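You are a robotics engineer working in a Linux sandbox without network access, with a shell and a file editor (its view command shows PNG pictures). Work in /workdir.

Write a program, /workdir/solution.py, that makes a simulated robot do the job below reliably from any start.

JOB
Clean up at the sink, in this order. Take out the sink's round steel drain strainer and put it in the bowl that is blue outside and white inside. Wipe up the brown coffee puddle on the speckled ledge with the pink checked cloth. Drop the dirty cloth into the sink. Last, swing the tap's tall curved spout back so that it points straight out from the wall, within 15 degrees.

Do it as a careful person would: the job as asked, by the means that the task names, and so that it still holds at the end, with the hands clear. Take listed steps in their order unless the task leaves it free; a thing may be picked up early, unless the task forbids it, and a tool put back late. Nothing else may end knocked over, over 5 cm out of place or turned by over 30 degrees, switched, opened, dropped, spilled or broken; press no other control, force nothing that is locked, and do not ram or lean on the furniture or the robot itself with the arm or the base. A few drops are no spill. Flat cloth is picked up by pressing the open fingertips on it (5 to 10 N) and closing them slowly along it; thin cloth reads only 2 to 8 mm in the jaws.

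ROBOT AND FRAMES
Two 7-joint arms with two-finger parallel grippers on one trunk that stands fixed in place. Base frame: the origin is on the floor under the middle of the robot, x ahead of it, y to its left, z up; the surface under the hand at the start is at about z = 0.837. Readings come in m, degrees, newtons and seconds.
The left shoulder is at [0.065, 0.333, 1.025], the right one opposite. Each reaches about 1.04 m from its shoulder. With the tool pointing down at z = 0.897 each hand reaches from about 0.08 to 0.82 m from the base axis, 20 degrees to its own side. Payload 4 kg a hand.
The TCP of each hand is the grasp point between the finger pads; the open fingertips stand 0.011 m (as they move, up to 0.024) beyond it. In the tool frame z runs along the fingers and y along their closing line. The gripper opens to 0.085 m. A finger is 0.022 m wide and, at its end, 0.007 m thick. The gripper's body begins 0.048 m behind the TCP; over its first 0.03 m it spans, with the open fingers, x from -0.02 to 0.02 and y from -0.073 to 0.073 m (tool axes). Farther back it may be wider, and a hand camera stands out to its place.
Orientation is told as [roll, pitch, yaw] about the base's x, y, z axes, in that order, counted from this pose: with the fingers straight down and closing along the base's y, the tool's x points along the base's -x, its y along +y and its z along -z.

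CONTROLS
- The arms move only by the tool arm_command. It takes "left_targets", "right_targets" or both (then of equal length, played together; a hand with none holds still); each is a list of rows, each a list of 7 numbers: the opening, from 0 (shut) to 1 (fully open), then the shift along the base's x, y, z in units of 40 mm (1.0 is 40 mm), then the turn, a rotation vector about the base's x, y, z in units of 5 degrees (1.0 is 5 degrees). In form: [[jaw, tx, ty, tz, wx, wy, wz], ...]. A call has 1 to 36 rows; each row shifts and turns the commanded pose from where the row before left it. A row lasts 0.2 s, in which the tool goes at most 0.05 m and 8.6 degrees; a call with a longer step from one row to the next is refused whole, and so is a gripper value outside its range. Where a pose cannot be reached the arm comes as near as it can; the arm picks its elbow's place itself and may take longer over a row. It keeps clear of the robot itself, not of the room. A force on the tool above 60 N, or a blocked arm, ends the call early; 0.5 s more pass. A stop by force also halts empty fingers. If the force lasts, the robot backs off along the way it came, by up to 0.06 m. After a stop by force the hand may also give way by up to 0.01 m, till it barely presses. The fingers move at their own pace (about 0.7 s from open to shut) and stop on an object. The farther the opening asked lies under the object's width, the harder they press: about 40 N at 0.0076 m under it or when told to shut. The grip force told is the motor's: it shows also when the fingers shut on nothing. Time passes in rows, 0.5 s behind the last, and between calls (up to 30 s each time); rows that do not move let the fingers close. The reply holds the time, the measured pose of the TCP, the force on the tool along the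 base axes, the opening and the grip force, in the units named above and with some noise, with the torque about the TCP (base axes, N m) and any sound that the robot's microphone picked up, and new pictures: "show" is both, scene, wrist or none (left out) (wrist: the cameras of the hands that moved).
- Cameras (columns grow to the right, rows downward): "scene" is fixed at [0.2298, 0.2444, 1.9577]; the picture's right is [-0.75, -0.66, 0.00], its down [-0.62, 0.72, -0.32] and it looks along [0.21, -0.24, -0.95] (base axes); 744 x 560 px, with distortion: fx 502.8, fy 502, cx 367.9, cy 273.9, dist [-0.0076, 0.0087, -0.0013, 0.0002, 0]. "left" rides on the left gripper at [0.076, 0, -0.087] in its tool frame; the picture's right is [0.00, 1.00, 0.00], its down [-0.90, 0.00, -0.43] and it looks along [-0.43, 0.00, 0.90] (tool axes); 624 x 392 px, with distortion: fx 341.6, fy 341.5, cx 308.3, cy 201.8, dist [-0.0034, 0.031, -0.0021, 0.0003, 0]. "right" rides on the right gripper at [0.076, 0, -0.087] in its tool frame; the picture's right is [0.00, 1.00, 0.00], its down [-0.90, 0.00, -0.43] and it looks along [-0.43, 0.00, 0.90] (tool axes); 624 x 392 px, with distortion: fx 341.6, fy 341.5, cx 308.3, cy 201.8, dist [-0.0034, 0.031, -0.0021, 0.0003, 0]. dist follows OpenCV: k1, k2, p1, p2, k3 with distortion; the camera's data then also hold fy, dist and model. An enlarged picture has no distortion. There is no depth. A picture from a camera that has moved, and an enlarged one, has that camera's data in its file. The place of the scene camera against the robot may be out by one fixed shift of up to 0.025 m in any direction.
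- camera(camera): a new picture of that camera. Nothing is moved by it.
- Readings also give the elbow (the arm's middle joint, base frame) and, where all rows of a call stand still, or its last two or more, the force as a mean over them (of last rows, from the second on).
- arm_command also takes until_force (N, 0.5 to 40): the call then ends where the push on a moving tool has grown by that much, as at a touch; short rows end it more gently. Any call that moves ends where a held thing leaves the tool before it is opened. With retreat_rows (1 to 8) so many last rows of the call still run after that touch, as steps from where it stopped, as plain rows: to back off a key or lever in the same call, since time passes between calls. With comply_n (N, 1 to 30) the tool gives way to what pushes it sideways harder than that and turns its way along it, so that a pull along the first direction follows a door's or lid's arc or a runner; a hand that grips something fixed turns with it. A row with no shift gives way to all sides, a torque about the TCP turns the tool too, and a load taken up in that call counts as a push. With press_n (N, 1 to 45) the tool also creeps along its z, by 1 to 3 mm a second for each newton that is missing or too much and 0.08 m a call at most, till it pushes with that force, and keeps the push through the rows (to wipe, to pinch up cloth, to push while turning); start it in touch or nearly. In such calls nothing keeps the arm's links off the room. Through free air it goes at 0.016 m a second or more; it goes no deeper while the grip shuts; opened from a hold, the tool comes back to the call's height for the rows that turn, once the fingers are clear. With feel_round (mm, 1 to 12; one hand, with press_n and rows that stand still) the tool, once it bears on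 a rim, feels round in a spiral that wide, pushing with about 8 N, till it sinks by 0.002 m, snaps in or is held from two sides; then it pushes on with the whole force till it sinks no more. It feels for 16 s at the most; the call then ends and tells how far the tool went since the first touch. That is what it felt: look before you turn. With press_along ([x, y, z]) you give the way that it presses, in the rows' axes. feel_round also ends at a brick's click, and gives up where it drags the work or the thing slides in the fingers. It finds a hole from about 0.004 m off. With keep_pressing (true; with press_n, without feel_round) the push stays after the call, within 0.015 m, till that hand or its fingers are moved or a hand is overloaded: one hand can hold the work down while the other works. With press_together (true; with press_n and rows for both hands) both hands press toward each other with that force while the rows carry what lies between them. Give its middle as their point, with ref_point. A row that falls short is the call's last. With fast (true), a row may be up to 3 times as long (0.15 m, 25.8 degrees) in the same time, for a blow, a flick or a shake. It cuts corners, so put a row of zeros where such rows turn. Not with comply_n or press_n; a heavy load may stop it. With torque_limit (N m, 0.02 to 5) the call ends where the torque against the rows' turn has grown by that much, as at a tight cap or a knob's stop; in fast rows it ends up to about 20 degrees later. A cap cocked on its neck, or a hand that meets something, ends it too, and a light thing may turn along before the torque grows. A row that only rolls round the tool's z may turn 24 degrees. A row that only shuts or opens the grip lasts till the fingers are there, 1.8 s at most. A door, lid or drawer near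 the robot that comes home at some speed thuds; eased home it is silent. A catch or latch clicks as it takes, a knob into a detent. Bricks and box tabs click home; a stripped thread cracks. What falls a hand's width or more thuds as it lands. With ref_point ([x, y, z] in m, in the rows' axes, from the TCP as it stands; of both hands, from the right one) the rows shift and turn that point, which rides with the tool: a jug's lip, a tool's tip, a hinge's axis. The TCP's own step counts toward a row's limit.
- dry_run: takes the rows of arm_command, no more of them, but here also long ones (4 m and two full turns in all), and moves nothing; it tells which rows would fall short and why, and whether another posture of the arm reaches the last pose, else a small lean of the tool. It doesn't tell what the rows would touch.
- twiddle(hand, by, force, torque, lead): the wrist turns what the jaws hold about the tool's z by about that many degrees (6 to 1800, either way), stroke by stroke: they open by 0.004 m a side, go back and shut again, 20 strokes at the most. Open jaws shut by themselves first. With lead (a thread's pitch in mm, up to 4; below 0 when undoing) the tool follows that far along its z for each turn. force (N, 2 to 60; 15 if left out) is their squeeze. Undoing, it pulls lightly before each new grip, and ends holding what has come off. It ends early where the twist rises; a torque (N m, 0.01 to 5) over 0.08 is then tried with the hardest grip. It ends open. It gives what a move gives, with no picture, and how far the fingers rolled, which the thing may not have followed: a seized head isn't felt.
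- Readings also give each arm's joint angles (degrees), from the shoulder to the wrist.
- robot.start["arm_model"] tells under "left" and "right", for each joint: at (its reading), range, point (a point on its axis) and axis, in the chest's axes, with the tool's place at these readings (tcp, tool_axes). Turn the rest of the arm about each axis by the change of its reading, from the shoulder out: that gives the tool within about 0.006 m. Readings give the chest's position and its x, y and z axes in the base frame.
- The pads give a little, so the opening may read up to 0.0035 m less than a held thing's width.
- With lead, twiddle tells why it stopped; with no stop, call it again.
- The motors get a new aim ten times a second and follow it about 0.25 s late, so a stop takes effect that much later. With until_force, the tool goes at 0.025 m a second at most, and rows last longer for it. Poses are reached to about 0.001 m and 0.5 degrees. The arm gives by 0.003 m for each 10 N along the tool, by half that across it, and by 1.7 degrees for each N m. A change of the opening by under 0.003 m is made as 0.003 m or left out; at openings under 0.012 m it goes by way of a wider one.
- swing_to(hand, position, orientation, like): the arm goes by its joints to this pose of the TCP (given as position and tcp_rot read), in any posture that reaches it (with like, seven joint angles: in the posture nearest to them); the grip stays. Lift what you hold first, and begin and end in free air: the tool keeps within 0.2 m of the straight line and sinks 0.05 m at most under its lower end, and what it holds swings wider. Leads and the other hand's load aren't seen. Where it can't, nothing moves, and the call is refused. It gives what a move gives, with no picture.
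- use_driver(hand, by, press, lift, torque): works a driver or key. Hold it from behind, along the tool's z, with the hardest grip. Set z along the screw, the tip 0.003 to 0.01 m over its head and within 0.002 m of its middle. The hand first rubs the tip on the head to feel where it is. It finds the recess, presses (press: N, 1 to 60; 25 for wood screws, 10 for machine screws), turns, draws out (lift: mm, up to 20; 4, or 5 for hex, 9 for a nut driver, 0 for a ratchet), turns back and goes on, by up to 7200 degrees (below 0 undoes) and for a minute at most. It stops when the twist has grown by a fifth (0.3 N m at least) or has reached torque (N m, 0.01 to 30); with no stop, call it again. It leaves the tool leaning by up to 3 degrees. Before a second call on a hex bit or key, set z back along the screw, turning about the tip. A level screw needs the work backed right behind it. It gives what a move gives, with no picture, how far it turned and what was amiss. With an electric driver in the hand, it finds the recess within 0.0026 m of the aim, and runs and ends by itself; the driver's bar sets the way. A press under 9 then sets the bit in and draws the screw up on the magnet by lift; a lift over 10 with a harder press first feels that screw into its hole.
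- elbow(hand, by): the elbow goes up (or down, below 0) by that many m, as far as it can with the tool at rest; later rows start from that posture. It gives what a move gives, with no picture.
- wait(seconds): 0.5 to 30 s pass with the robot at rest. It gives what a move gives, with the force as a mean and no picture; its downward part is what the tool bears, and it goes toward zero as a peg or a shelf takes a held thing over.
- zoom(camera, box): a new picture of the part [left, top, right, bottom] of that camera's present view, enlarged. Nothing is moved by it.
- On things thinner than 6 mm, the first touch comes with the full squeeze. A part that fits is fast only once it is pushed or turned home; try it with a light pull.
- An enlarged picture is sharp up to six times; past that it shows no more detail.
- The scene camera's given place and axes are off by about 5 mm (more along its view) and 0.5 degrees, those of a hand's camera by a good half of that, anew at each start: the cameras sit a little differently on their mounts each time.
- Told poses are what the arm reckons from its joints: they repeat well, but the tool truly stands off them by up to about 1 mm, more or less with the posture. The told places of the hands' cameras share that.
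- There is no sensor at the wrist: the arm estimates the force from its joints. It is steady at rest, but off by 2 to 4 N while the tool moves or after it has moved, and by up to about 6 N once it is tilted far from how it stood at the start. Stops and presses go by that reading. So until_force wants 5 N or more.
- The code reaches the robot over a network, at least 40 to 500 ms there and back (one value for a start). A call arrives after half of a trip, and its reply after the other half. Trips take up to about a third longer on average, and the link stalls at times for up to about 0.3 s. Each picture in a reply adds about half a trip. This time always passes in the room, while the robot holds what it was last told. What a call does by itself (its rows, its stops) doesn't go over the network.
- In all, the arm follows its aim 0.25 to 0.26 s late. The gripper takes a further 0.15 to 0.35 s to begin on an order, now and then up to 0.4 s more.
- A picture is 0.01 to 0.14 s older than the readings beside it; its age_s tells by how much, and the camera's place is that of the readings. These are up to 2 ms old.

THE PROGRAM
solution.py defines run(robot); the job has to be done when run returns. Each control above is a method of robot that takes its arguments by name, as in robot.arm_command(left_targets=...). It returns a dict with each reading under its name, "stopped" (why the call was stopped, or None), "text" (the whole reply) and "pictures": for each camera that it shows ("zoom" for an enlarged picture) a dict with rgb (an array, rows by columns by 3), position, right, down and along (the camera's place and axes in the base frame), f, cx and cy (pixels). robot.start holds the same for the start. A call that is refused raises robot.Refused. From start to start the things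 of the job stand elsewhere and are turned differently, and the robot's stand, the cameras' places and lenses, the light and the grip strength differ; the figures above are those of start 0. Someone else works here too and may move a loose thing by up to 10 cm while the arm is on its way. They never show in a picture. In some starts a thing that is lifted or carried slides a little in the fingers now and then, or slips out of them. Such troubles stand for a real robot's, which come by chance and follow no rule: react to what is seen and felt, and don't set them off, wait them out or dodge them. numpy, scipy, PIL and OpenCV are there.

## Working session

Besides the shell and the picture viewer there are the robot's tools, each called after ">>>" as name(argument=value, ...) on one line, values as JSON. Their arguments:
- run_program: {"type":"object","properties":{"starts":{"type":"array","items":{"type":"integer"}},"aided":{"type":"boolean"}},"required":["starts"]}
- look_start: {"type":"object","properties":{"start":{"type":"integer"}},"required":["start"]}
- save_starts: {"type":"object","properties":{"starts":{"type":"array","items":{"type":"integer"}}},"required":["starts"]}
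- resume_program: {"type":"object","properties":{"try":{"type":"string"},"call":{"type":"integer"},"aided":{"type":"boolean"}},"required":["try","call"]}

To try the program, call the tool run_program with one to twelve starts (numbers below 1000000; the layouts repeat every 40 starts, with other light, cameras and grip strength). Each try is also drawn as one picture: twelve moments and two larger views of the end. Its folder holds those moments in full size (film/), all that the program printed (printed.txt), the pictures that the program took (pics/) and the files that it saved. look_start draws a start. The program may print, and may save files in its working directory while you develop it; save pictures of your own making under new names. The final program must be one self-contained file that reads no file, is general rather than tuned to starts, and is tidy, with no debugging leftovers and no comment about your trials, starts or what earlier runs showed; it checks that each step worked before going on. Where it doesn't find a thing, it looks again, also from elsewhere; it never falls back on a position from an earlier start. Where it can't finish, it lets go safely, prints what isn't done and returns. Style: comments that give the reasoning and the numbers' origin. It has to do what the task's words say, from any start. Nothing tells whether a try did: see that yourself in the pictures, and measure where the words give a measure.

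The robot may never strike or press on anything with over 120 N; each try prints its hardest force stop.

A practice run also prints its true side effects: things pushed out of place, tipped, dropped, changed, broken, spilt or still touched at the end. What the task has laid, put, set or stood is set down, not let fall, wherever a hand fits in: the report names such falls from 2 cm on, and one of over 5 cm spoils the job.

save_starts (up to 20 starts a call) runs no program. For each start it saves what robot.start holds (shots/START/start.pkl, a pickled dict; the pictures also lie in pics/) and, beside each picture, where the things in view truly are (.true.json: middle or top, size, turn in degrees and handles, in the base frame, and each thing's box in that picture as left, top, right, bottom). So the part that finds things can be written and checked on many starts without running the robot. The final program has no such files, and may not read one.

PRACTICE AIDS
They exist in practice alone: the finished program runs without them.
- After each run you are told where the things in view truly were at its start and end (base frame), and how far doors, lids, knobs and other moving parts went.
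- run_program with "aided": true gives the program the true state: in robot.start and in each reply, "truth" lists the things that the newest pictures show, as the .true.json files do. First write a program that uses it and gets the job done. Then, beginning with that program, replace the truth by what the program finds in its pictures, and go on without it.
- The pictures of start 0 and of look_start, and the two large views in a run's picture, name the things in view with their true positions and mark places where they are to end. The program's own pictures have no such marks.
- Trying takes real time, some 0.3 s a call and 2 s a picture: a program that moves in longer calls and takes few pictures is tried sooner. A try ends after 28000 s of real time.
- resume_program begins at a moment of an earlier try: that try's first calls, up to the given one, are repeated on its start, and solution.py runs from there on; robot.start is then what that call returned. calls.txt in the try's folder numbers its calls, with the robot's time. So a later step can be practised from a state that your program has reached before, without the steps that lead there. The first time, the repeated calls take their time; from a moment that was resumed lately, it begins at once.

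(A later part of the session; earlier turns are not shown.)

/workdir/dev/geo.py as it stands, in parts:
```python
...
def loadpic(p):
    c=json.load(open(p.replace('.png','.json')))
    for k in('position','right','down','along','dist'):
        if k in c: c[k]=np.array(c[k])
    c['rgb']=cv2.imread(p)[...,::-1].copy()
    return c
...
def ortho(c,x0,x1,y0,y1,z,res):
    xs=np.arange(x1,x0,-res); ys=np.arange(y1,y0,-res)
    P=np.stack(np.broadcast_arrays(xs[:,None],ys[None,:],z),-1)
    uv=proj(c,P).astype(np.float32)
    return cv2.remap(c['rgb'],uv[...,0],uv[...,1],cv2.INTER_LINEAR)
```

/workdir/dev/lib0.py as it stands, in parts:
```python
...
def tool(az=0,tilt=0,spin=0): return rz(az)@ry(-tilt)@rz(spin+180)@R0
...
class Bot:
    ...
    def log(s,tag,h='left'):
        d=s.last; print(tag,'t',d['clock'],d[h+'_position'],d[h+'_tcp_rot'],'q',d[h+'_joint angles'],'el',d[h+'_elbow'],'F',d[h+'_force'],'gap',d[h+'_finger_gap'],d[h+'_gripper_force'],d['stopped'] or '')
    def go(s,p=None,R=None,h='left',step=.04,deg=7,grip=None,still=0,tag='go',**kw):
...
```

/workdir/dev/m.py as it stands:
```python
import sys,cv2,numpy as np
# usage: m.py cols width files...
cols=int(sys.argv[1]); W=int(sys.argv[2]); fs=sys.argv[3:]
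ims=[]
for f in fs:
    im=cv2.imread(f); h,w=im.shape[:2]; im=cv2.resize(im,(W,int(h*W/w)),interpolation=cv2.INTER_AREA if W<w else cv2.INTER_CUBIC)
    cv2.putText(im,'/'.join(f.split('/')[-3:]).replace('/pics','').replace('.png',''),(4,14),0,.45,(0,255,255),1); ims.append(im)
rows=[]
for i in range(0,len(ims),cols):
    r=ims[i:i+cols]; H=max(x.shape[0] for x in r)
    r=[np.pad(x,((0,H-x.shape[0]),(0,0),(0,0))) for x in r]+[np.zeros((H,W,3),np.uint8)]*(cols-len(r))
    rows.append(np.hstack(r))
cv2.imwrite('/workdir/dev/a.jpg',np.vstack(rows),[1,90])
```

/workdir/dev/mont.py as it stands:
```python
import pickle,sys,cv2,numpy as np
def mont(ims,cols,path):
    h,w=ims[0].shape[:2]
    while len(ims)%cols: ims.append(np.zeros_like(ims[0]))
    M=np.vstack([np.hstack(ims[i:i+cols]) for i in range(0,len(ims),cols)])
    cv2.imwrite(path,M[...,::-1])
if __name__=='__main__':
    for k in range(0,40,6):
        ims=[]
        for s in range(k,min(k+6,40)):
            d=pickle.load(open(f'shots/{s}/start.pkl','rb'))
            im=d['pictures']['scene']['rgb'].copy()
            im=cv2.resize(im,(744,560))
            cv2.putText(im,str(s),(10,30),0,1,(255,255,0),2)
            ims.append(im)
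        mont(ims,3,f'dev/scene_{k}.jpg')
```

View /workdir/dev/a.jpg

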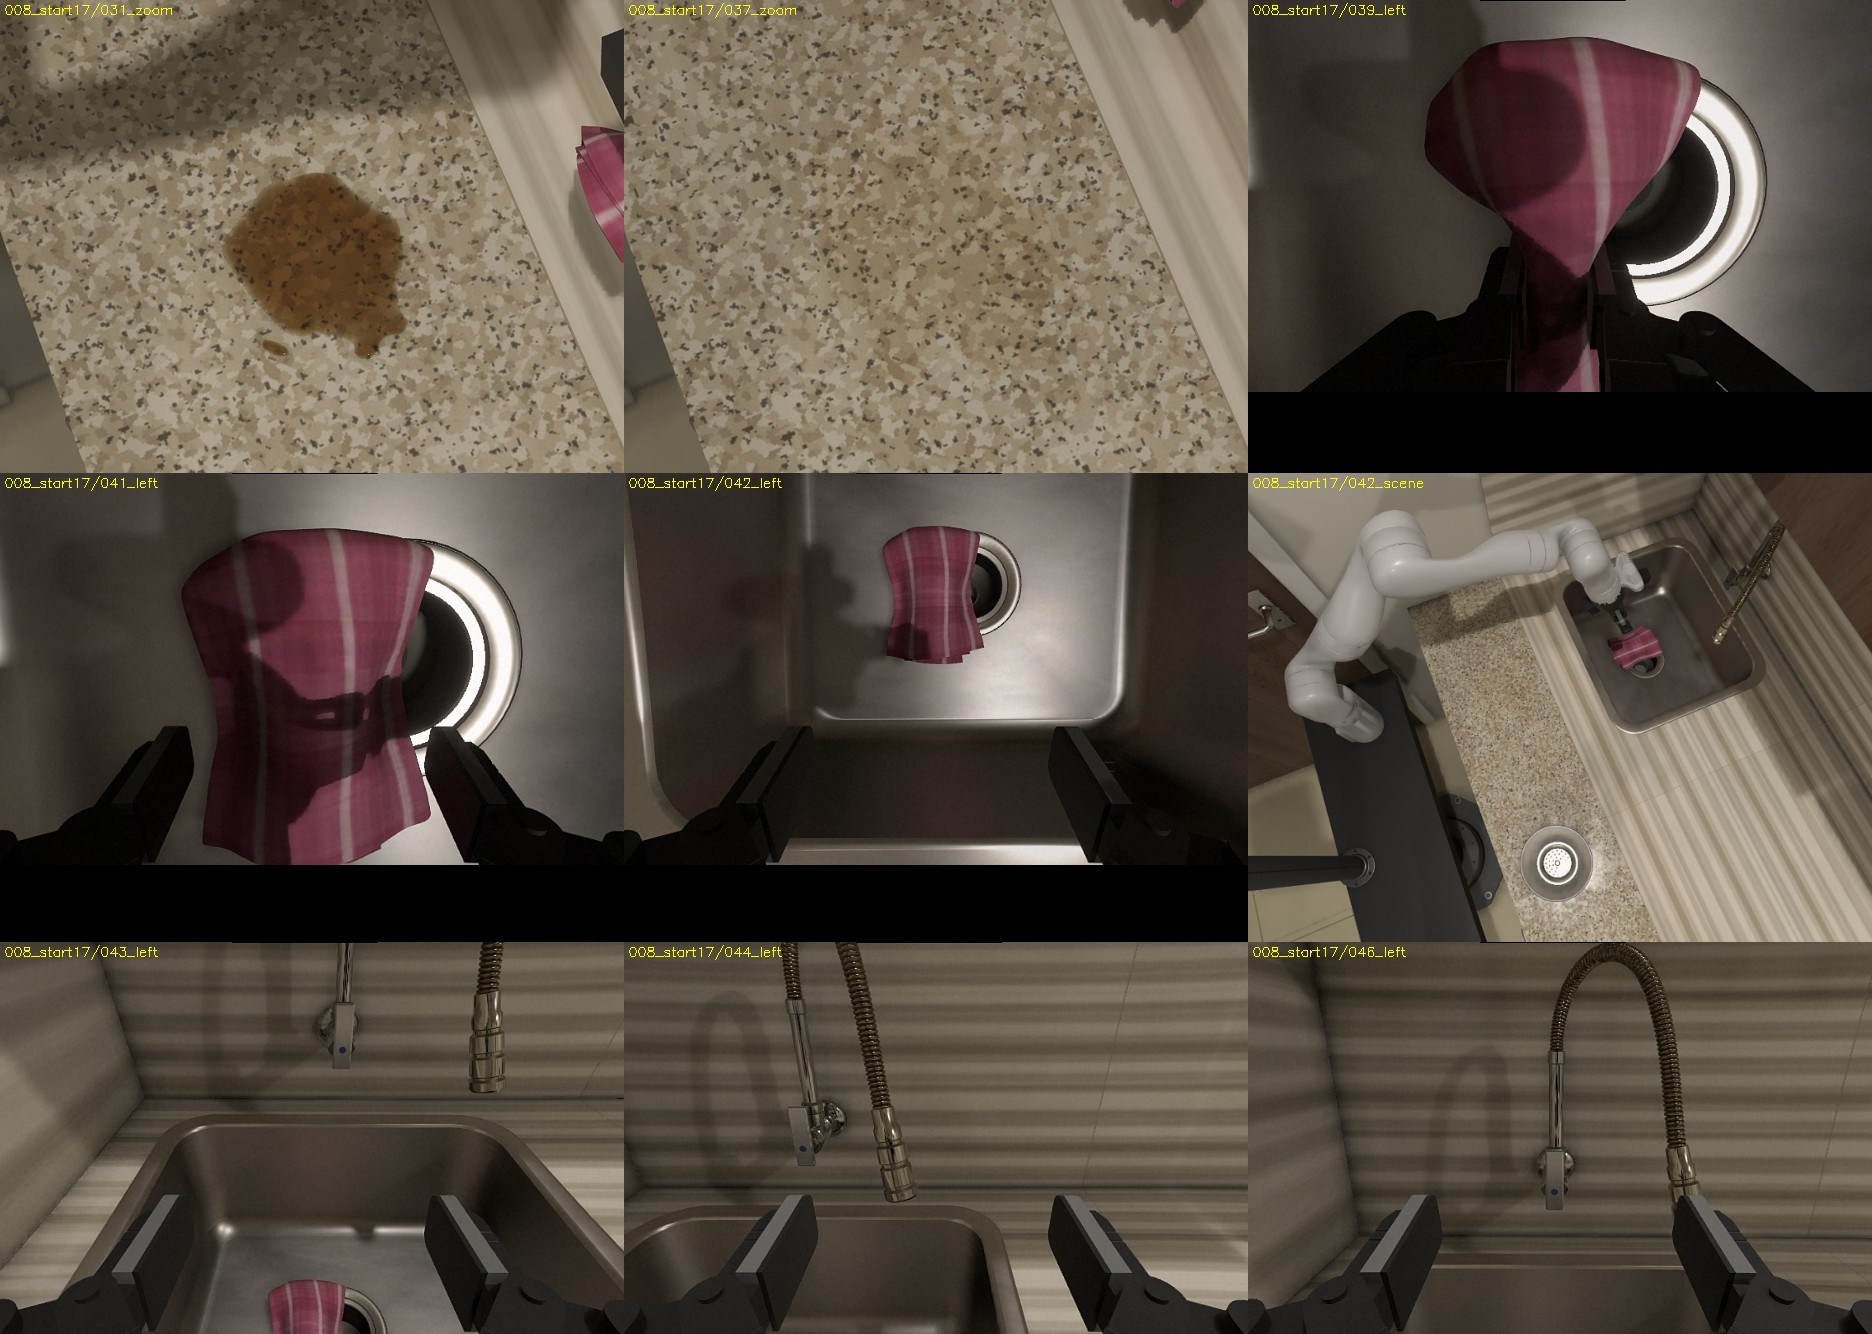

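```bash
cd /workdir; cat > dev/t5.py <<'E'
import sys; sys.path.insert(0,'dev')
from geo import *
from mont import mont
np.set_printoptions(precision=3,suppress=True,linewidth=160)
P=[loadpic(p) for p in sys.argv[1:]]
ims=[];ims2=[];M=None
for c in P:
    im=ortho(c,.419-.11,.419+.11,.254-.14,.254+.14,.837,.001)[:220,:280]
    f=cv2.GaussianBlur(im.astype(np.float32),(0,0),3)
    y=np.log(f[...,0]+1)-np.log(f[...,2]+1)
    if M is None: M=y>.9; ring=cv2.dilate(M.astype(np.uint8),np.ones((61,61)))>cv2.dilate(M.astype(np.uint8),np.ones((31,31)))
    y-=np.median(y[ring])
    print('in',y[M].mean().round(3),'max',y[M].max().round(3),'ring sd',y[ring].std().round(3),im[M].mean(0),im[ring].mean(0))
    ims.append(im); ims2.append(cv2.applyColorMap(np.clip((y+.05)/.35*255,0,255).astype(np.uint8),cv2.COLORMAP_JET)[...,::-1])
mont(ims+ims2,len(P),'dev/a.jpg')
E
python3 dev/t5.py runs/008_start17/pics/031_zoom.png runs/007_start17/pics/034_scene.png runs/008_start17/pics/037_zoom.png runs/008_start17/pics/042_scene.png runs/008_start17/film/11*.png 2>&1 | tail -1; python3 dev/t5.py runs/008_start17/pics/031_zoom.png runs/007_start17/pics/034_scene.png runs/008_start17/pics/037_zoom.png runs/008_start17/pics/042_scene.png; cat runs/008_start17/calls.txt | tail -14
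```

```text
FileNotFoundError: [Errno 2] No such file or directory: 'runs/008_start17/film/11_88s.json'
in 0.708 max 0.791 ring sd 0.031 [87.454 59.595 32.018] [148.945 135.709 113.487]
in 0.109 max 0.38 ring sd 0.048 [132.384 114.539  87.198] [143.069 128.203 104.13 ]
in 0.058 max 0.12 ring sd 0.041 [137.28  121.083  94.516] [141.092 126.956 103.461]
in 0.033 max 0.1 ring sd 0.029 [144.262 129.496 104.153] [146.543 132.821 109.616]
20 59.6 s arm_command
21 60.0 s zoom
22 62.1 s arm_command
23 63.8 s arm_command
24 71.3 s arm_command
25 73.0 s arm_command
26 73.2 s zoom
27 74.9 s arm_command
28 77.0 s arm_command
29 79.1 s arm_command
30 81.3 s arm_command
31 84.4 s arm_command
32 86.3 s arm_command
33 87.9 s arm_command
```

View /workdir/dev/a.jpg

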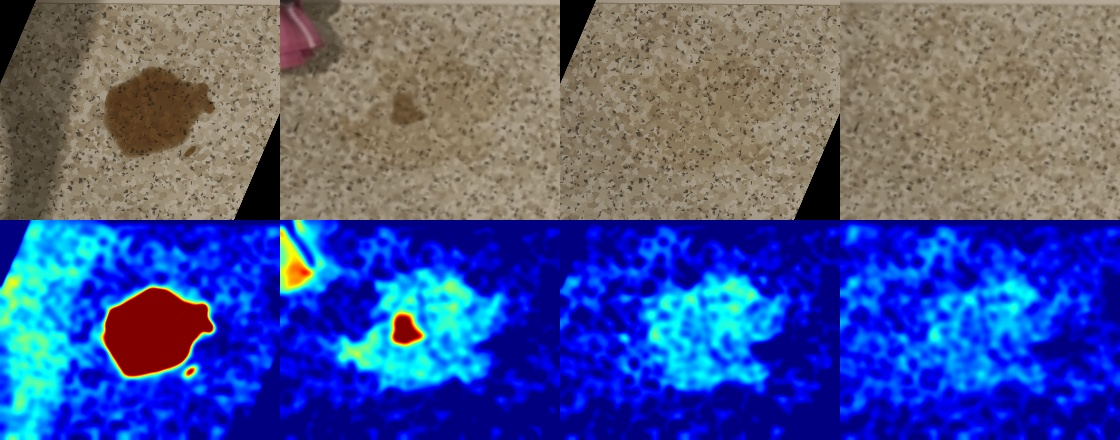

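```bash
cd /workdir; cat dev/lib0.py > solution.py; cat >> solution.py <<'E'
def proj(c,p):
    d=np.asarray(p)-c['position']
    return np.array([c['cx']+c['f']*(d@c['right'])/(d@c['along']), c['cy']+c['f']*(d@c['down'])/(d@c['along'])])
def run(robot):
    b=Bot(robot); b.grip['left']=1
    P=np.array([.839-.42,.254,.837]); c=robot.camera(camera='scene')['pictures']['scene']
    def zoom():
        u,v=proj(c,P); robot.zoom(camera='scene',box=[int(u-80),int(v-60),int(u+80),int(v+60)])
    def tr(w):
        print([(t['name'],t['now']) for t in b.last['truth'] if w in t['name']])
    piv=np.array([1.05,.254,1.005]); r=.175
    def at(a): return piv-r*np.array([np.cos(np.radians(a)),np.sin(np.radians(a)),0])
    R=tool(15,80)
    b.go(at(40.2)-.09*R[:,2],R,show='wrist',grip=.6)
    b.go(at(40.2),R,step=.01,until_force=8,show='wrist')
    for a in (30,20,10,0):
        b.go(at(a-4),tool(a*15/40,80),step=.008,until_force=15,show='wrist'); tr('tap')
    b.go(at(0),step=.01,grip=1)
    b.go(at(0)-[.12,0,-.03],show='both'); tr('tap')
    b.go([.72,.15,1.05],tool(0,95),show='both'); tr('tap')
    zoom()
E
```

```text
(no output)
```

>>> resume_program(try="008_start17", call=33, aided=true)

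```text
start 17: the program ran to its end; ended at 108 s after 11 calls; force stops 0; side effects: none; picture: runs/009_start17/film.png
truly, at the start (base frame, m): sink strainer middle [0.843, 0.251, 0.62], turned -78.0 degrees; cereal bowl middle [0.387, -0.17, 0.871], turned 156.0 degrees; checked cloth middle [0.612, 0.163, 0.847], its own corners [[0.541, 0.113, 0.848], [0.537, 0.195, 0.842], [0.537, 0.197, 0.855], [0.534, 0.13, 0.852]], 19% lying open; sink top [0.839, 0.254, 0.643], turned -90.0 degrees; tap spout middle [1.049, 0.253, 1.075], turned to 45.0 degrees (shut 0.0, open 60.0)
truly, at the end (base frame, m): sink strainer middle [0.389, -0.172, 0.863], turned -127.0 degrees; cereal bowl middle [0.387, -0.17, 0.871], turned 156.0 degrees; checked cloth middle [0.831, 0.293, 0.656], its own corners [[0.765, 0.251, 0.649], [0.762, 0.317, 0.647], [0.758, 0.324, 0.664], [0.756, 0.26, 0.655]], 16% lying open; sink top [0.839, 0.254, 0.643], turned -90.0 degrees; tap spout middle [1.049, 0.254, 1.075], turned to 4.5 degrees (shut 0.0, open 60.0); tap nozzle middle [0.893, 0.255, 1.047], turned to -0.9 degrees (shut 0.0, open 28.0); tap lever middle [1.009, 0.256, 0.96], turned to 0.0 degrees (shut 0.0, open 90.0); tap hose middle [0.994, 0.257, 1.183], turned to -0.2 degrees (shut 0.0, open 22.0); mug middle [0.338, -0.744, 0.884], turned 70.0 degrees; sponge middle [0.34, -0.641, 0.853]; sink plug middle [0.455, -0.641, 0.851], turned -90.0 degrees
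truly, parts that move: tap spout turns from 0 (shut) to 60 (open) degrees: 45 at the start, 4.5 to 45 on the way, 4.5 at the end; tap nozzle turns from 0 (shut) to 28 (open) degrees: -0 at the start, -0.9 to -0 on the way, -0.9 at the end; tap lever turns from 0 (shut) to 90 (open) degrees: 0 at the start, 0 to 0 on the way, 0 at the end; tap hose turns from 0 (shut) to 22 (open) degrees: -0 at the start, -0.2 to -0 on the way, -0.2 at the end
go t 90.1 [0.8308, 0.1187, 1.0195] [-1.1, 80.1, -166.1] q [38.1, 51.5, 12.3, 82.2, -68.4, -45.6, 38.3] el [0.323, 0.1299, 1.285] F [0.7, 1.1, -2.3] gap 0.0512 0.1 
go t 94.5 [0.9166, 0.1409, 1.0067] [-0.4, 80.1, -165.4] q [31.2, 59.9, 12.7, 65.1, -72.1, -37.9, 46.4] el [0.375, 0.146, 1.2349] F [2.3, 1.6, -1.2] gap 0.0512 0.0 
go t 97.0 [0.8927, 0.1773, 1.0046] [1.8, 79.8, -166.8] q [28.2, 54.5, 12.4, 78.3, -53.3, -37.4, 28.9] el [0.365, 0.173, 1.268] F [2.9, 0.9, -2.6] gap 0.0516 0.5 
[('tap spout', 34.7), ('tap nozzle', -0.3), ('tap lever', 0.0), ('tap hose', -0.1)]
go t 98.9 [0.8814, 0.2069, 1.0049] [-0.6, 80.2, -173.2] q [22.7, 51.5, 9.4, 85.7, -37.0, -39.1, 18.2] el [0.3659, 0.2079, 1.2859] F [3.2, 1.6, -1.1] gap 0.0512 0.0 
[('tap spout', 24.1), ('tap nozzle', -0.6), ('tap lever', 0.0), ('tap hose', -0.1)]
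go t 100.9 [0.8757, 0.235, 1.0047] [-0.5, 80.1, -176.9] q [15.9, 49.6, 5.8, 90.2, -23.0, -40.5, 10.7] el [0.37, 0.2471, 1.2969] F [3.3, 3.1, -2.1] gap 0.0512 0.1 
[('tap spout', 14.4), ('tap nozzle', -0.7), ('tap lever', 0.0), ('tap hose', -0.1)]
go t 102.9 [0.8753, 0.2661, 1.0054] [1.4, 79.8, -178.3] q [8.5, 48.5, 2.2, 92.1, -10.6, -40.6, 4.9] el [0.3729, 0.2892, 1.303] F [2.9, 1.8, -1.1] gap 0.0516 0.1 
[('tap spout', 4.5), ('tap nozzle', -0.9), ('tap lever', 0.0), ('tap hose', -0.2)]
go t 104.0 [0.8756, 0.2542, 1.0048] [1.2, 79.8, -178.5] q [10.1, 48.8, 2.7, 91.7, -12.5, -40.5, 5.8] el [0.3731, 0.28, 1.302] F [2.2, 2.7, -1.7] gap 0.0852 0.0 
go t 105.5 [0.754, 0.2543, 1.0359] [1.5, 79.8, -178.3] q [12.4, 35.7, 2.0, 115.5, -13.6, -51.5, 5.2] el [0.3011, 0.2822, 1.366] F [2.5, 2.7, -1.8] gap 0.0852 0.2 
[('tap spout', 4.5), ('tap nozzle', -0.9), ('tap lever', 0.0), ('tap hose', -0.2)]
go t 107.0 [0.7206, 0.1499, 1.0486] [-176.5, 85.1, 3.4] q [27.3, 45.2, 0.6, 116.9, -27.3, -78.7, 8.1] el [0.3278, 0.1979, 1.321] F [3.4, 2.5, -1.8] gap 0.0852 0.1 
[('tap spout', 4.5), ('tap nozzle', -0.9), ('tap lever', 0.0), ('tap hose', -0.2)]
```

```bash
cd /workdir; R=$(ls -d runs/* | tail -1); cut -c1-330 $R/printed.txt | head -8; python3 dev/t5.py runs/008_start17/pics/031_zoom.png runs/008_start17/pics/037_zoom.png $(ls $R/pics/*zoom.png | tail -1); python3 dev/m.py 4 500 $(ls $R/pics/*.png | tail -12)
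```

```text
go t 90.1 [0.8308, 0.1187, 1.0195] [-1.1, 80.1, -166.1] q [38.1, 51.5, 12.3, 82.2, -68.4, -45.6, 38.3] el [0.323, 0.1299, 1.285] F [0.7, 1.1, -2.3] gap 0.0512 0.1 
go t 94.5 [0.9166, 0.1409, 1.0067] [-0.4, 80.1, -165.4] q [31.2, 59.9, 12.7, 65.1, -72.1, -37.9, 46.4] el [0.375, 0.146, 1.2349] F [2.3, 1.6, -1.2] gap 0.0512 0.0 
go t 97.0 [0.8927, 0.1773, 1.0046] [1.8, 79.8, -166.8] q [28.2, 54.5, 12.4, 78.3, -53.3, -37.4, 28.9] el [0.365, 0.173, 1.268] F [2.9, 0.9, -2.6] gap 0.0516 0.5 
[('tap spout', 34.7), ('tap nozzle', -0.3), ('tap lever', 0.0), ('tap hose', -0.1)]
go t 98.9 [0.8814, 0.2069, 1.0049] [-0.6, 80.2, -173.2] q [22.7, 51.5, 9.4, 85.7, -37.0, -39.1, 18.2] el [0.3659, 0.2079, 1.2859] F [3.2, 1.6, -1.1] gap 0.0512 0.0 
[('tap spout', 24.1), ('tap nozzle', -0.6), ('tap lever', 0.0), ('tap hose', -0.1)]
go t 100.9 [0.8757, 0.235, 1.0047] [-0.5, 80.1, -176.9] q [15.9, 49.6, 5.8, 90.2, -23.0, -40.5, 10.7] el [0.37, 0.2471, 1.2969] F [3.3, 3.1, -2.1] gap 0.0512 0.1 
[('tap spout', 14.4), ('tap nozzle', -0.7), ('tap lever', 0.0), ('tap hose', -0.1)]
in 0.708 max 0.791 ring sd 0.031 [87.454 59.595 32.018] [148.945 135.709 113.487]
in 0.058 max 0.12 ring sd 0.041 [137.28  121.083  94.516] [141.092 126.956 103.461]
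in -0.003 max 0.163 ring sd 0.088 [130.412 124.754 117.519] [138.464 130.314 117.614]
```

View /workdir/dev/a.jpg

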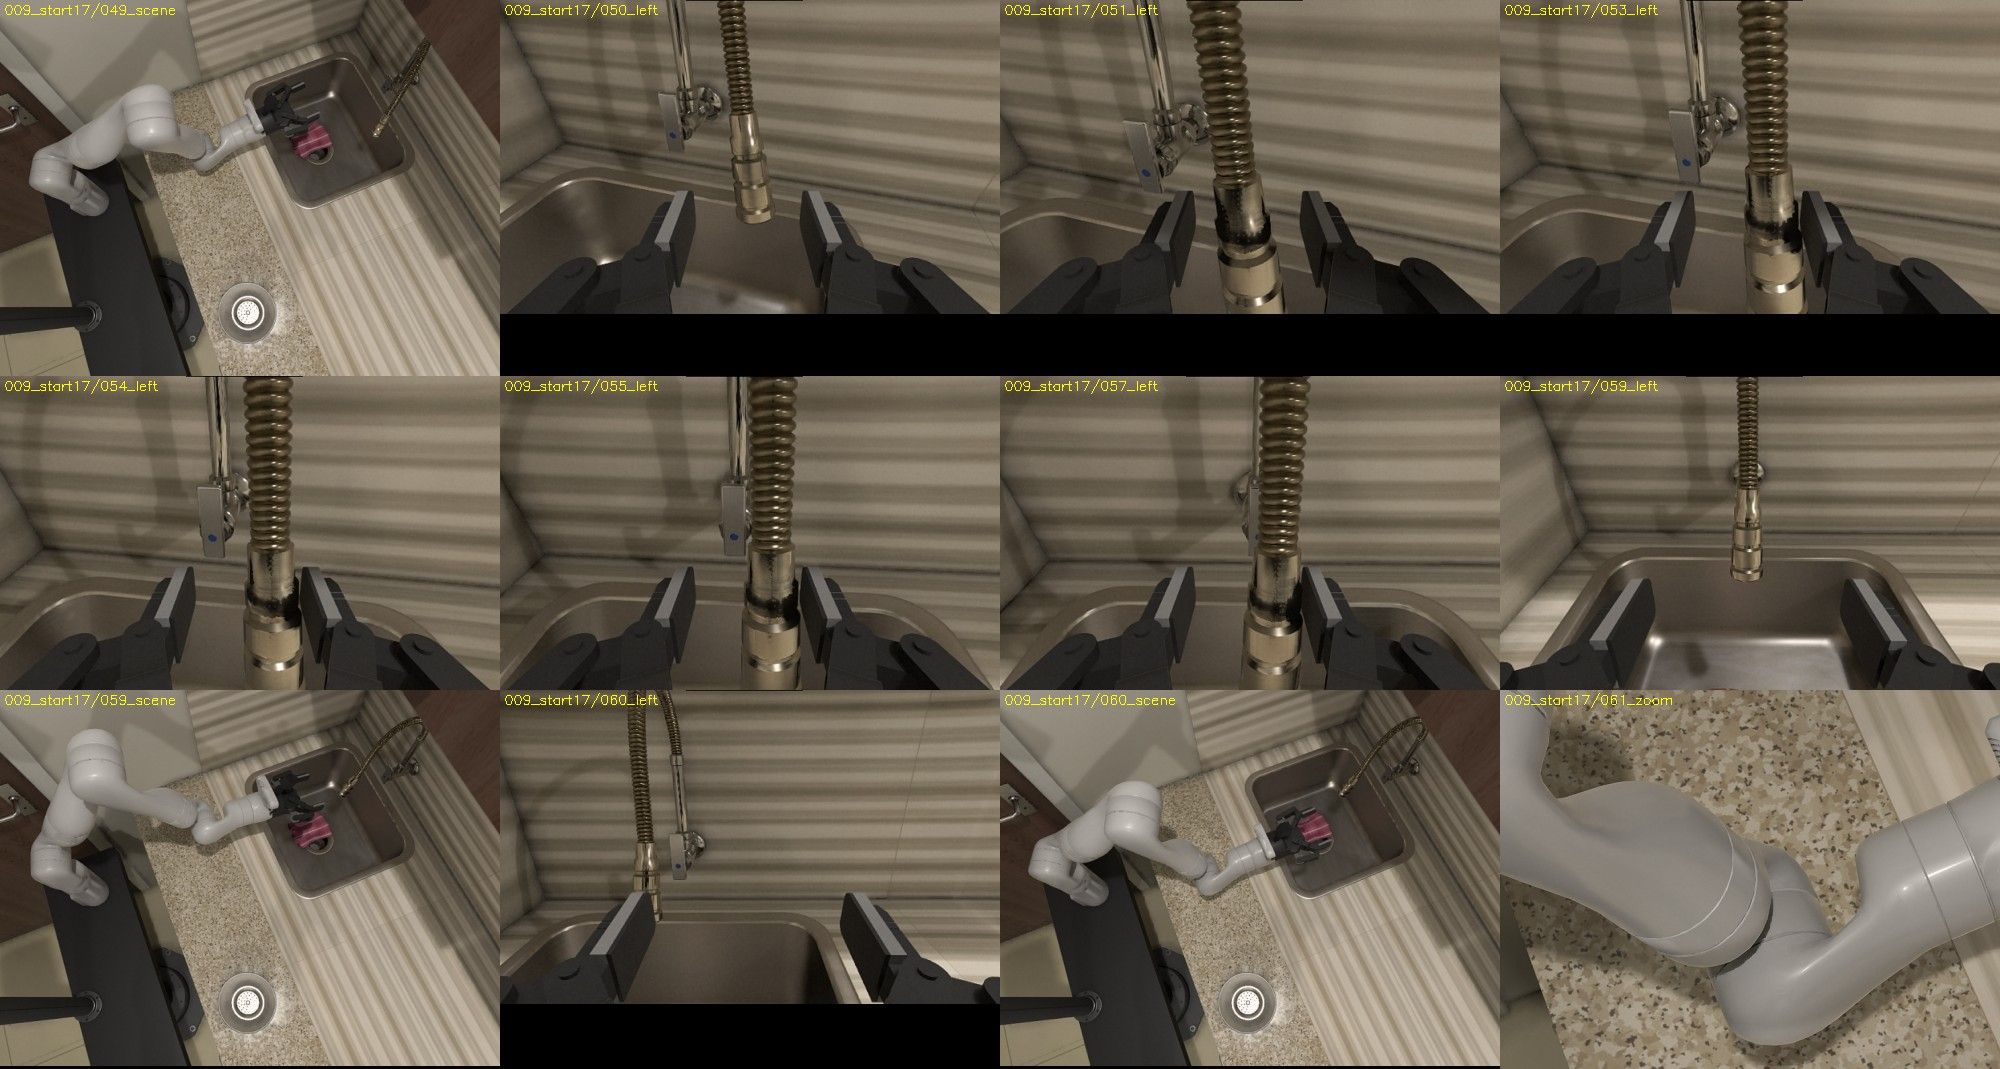

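```bash
cd /workdir
python3 dev/t5.py runs/008_start17/pics/031_zoom.png runs/008_start17/pics/037_zoom.png runs/008_start17/pics/042_scene.png runs/009_start17/pics/049_scene.png runs/009_start17/pics/059_scene.png; ls runs/009_start17/film
```

```text
in 0.708 max 0.791 ring sd 0.031 [87.454 59.595 32.018] [148.945 135.709 113.487]
in 0.058 max 0.12 ring sd 0.041 [137.28  121.083  94.516] [141.092 126.956 103.461]
in 0.033 max 0.1 ring sd 0.029 [144.262 129.496 104.153] [146.543 132.821 109.616]
in -0.009 max 0.11 ring sd 0.08 [124.772 114.079  96.633] [132.635 121.938 104.202]
in 0.004 max 0.074 ring sd 0.043 [142.999 130.254 108.307] [138.576 126.566 106.193]
00_58s.png
01_64s.png
02_71s.png
03_77s.png
04_84s.png
05_88s.png
06_88s.png
07_94s.png
08_101s.png
09_106s.png
10_107s.png
11_108s.png
```

View /workdir/dev/a.jpg

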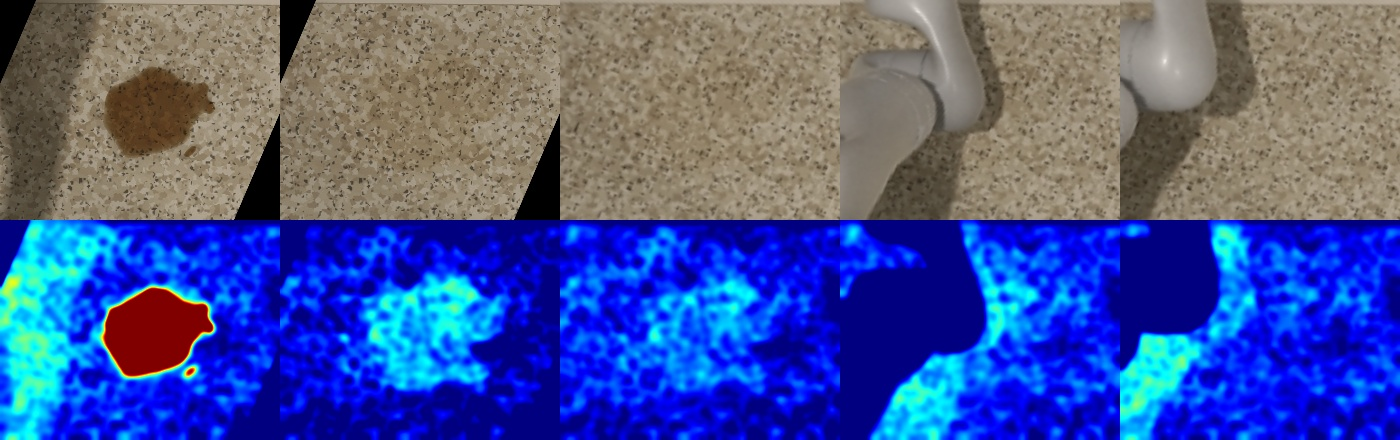

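```bash
cd /workdir
cat > dev/t6.py <<'E'
import sys; sys.path.insert(0,'dev')
from geo import *
from mont import mont
from scipy.optimize import least_squares
np.set_printoptions(precision=4,suppress=True,linewidth=160)
c=loadpic('runs/005_start17/pics/011_zoom.png')
res=.0002
for z in (.603,):
    im=ortho(c,.845-.05,.845+.05,.251-.05,.251+.05,z,res)[:500,:500]
    g=np.log(im.mean(2).astype(np.float32)+5); d=cv2.GaussianBlur(g,(0,0),5)-cv2.GaussianBlur(g,(0,0),10)
    pk=(d==cv2.erode(d,np.ones((15,15))))&(d<-.12); ys,xs=np.nonzero(pk)
    P=np.c_[.895-ys*res,.301-xs*res]
    r=np.linalg.norm(P-[.846,.251],axis=1); O=P[(r>.021)&(r<.027)]
    s=least_squares(lambda v:np.linalg.norm(O-v[:2],axis=1)-v[2],[.845,.251,.024],loss='cauchy',f_scale=.0003).x; print(s)
    r=np.linalg.norm(P-s[:2],axis=1); a=np.degrees(np.arctan2(*(P-s[:2]).T[::-1]))
    for lo,hi in((.005,.013),(.013,.021),(.021,.027)):
        k=(r>lo)&(r<hi); print(np.median(r[k]),np.sort(a[k]).round(0))
    a1=(255*(im/255.)**.6).astype(np.uint8)
    cc=(int((.301-s[1])/res),int((.895-s[0])/res)); cv2.ellipse(a1,cc,(int(.0293/res),)*2,0,0,60,(0,255,0))
ims=[a1]
for f,ang in (('008_start17/pics/046_left.png',40.2),('009_start17/pics/060_left.png',-.3)):
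    c=loadpic('runs/'+f); u=-np.array([np.cos(np.radians(ang)),np.sin(np.radians(ang)),0])
    rs=np.arange(-.1,.3,.0008)[:500]; zs=np.arange(1.3,.9,-.0008)[:500]
    P=np.array([1.05,.254,0])+rs[None,:,None]*u+zs[:,None,None]*np.array([0,0,1])
    uv=proj(c,P).astype(np.float32); im=cv2.remap(c['rgb'],uv[...,0],uv[...,1],1); im=(255*(im/255.)**.7).astype(np.uint8)
    for k in np.arange(-.05,.3,.05): im[::4,int((k+.1)/.0008)]=(0,255,255); cv2.putText(im,'%.2f'%k,(int((k+.1)/.0008),10),0,.35,(255,255,0))
    for k in np.arange(.95,1.3,.05): im[int((1.3-k)/.0008),::4]=(0,255,255); cv2.putText(im,'%.2f'%k,(0,int((1.3-k)/.0008)),0,.35,(255,255,0))
    ims.append(im)
c=loadpic('runs/006_start17/pics/013_left.png'); im=ortho(c,.843-.075,.843+.075,.251-.075,.251+.075,.638,.0003)[:500,:500]; ims.append((255*(im/255.)**.6).astype(np.uint8))
mont(ims,4,'dev/a.jpg')
E
python3 dev/t6.py
```

```text
[0.8446 0.2501 0.0246]
0.010292637385592385 [-162. -129.  -75.  -25.   28.   79.  135.]
0.017753358925414724 [-165. -135. -105.  -76.  -45.  -15.   15.   44.   75.  105.  134.  165.]
0.02463768702184496 [-173. -151. -128. -106.  -83.  -61.  -38.  -16.    7.   29.   51.   74.   97.  119.  142.  164.]
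```

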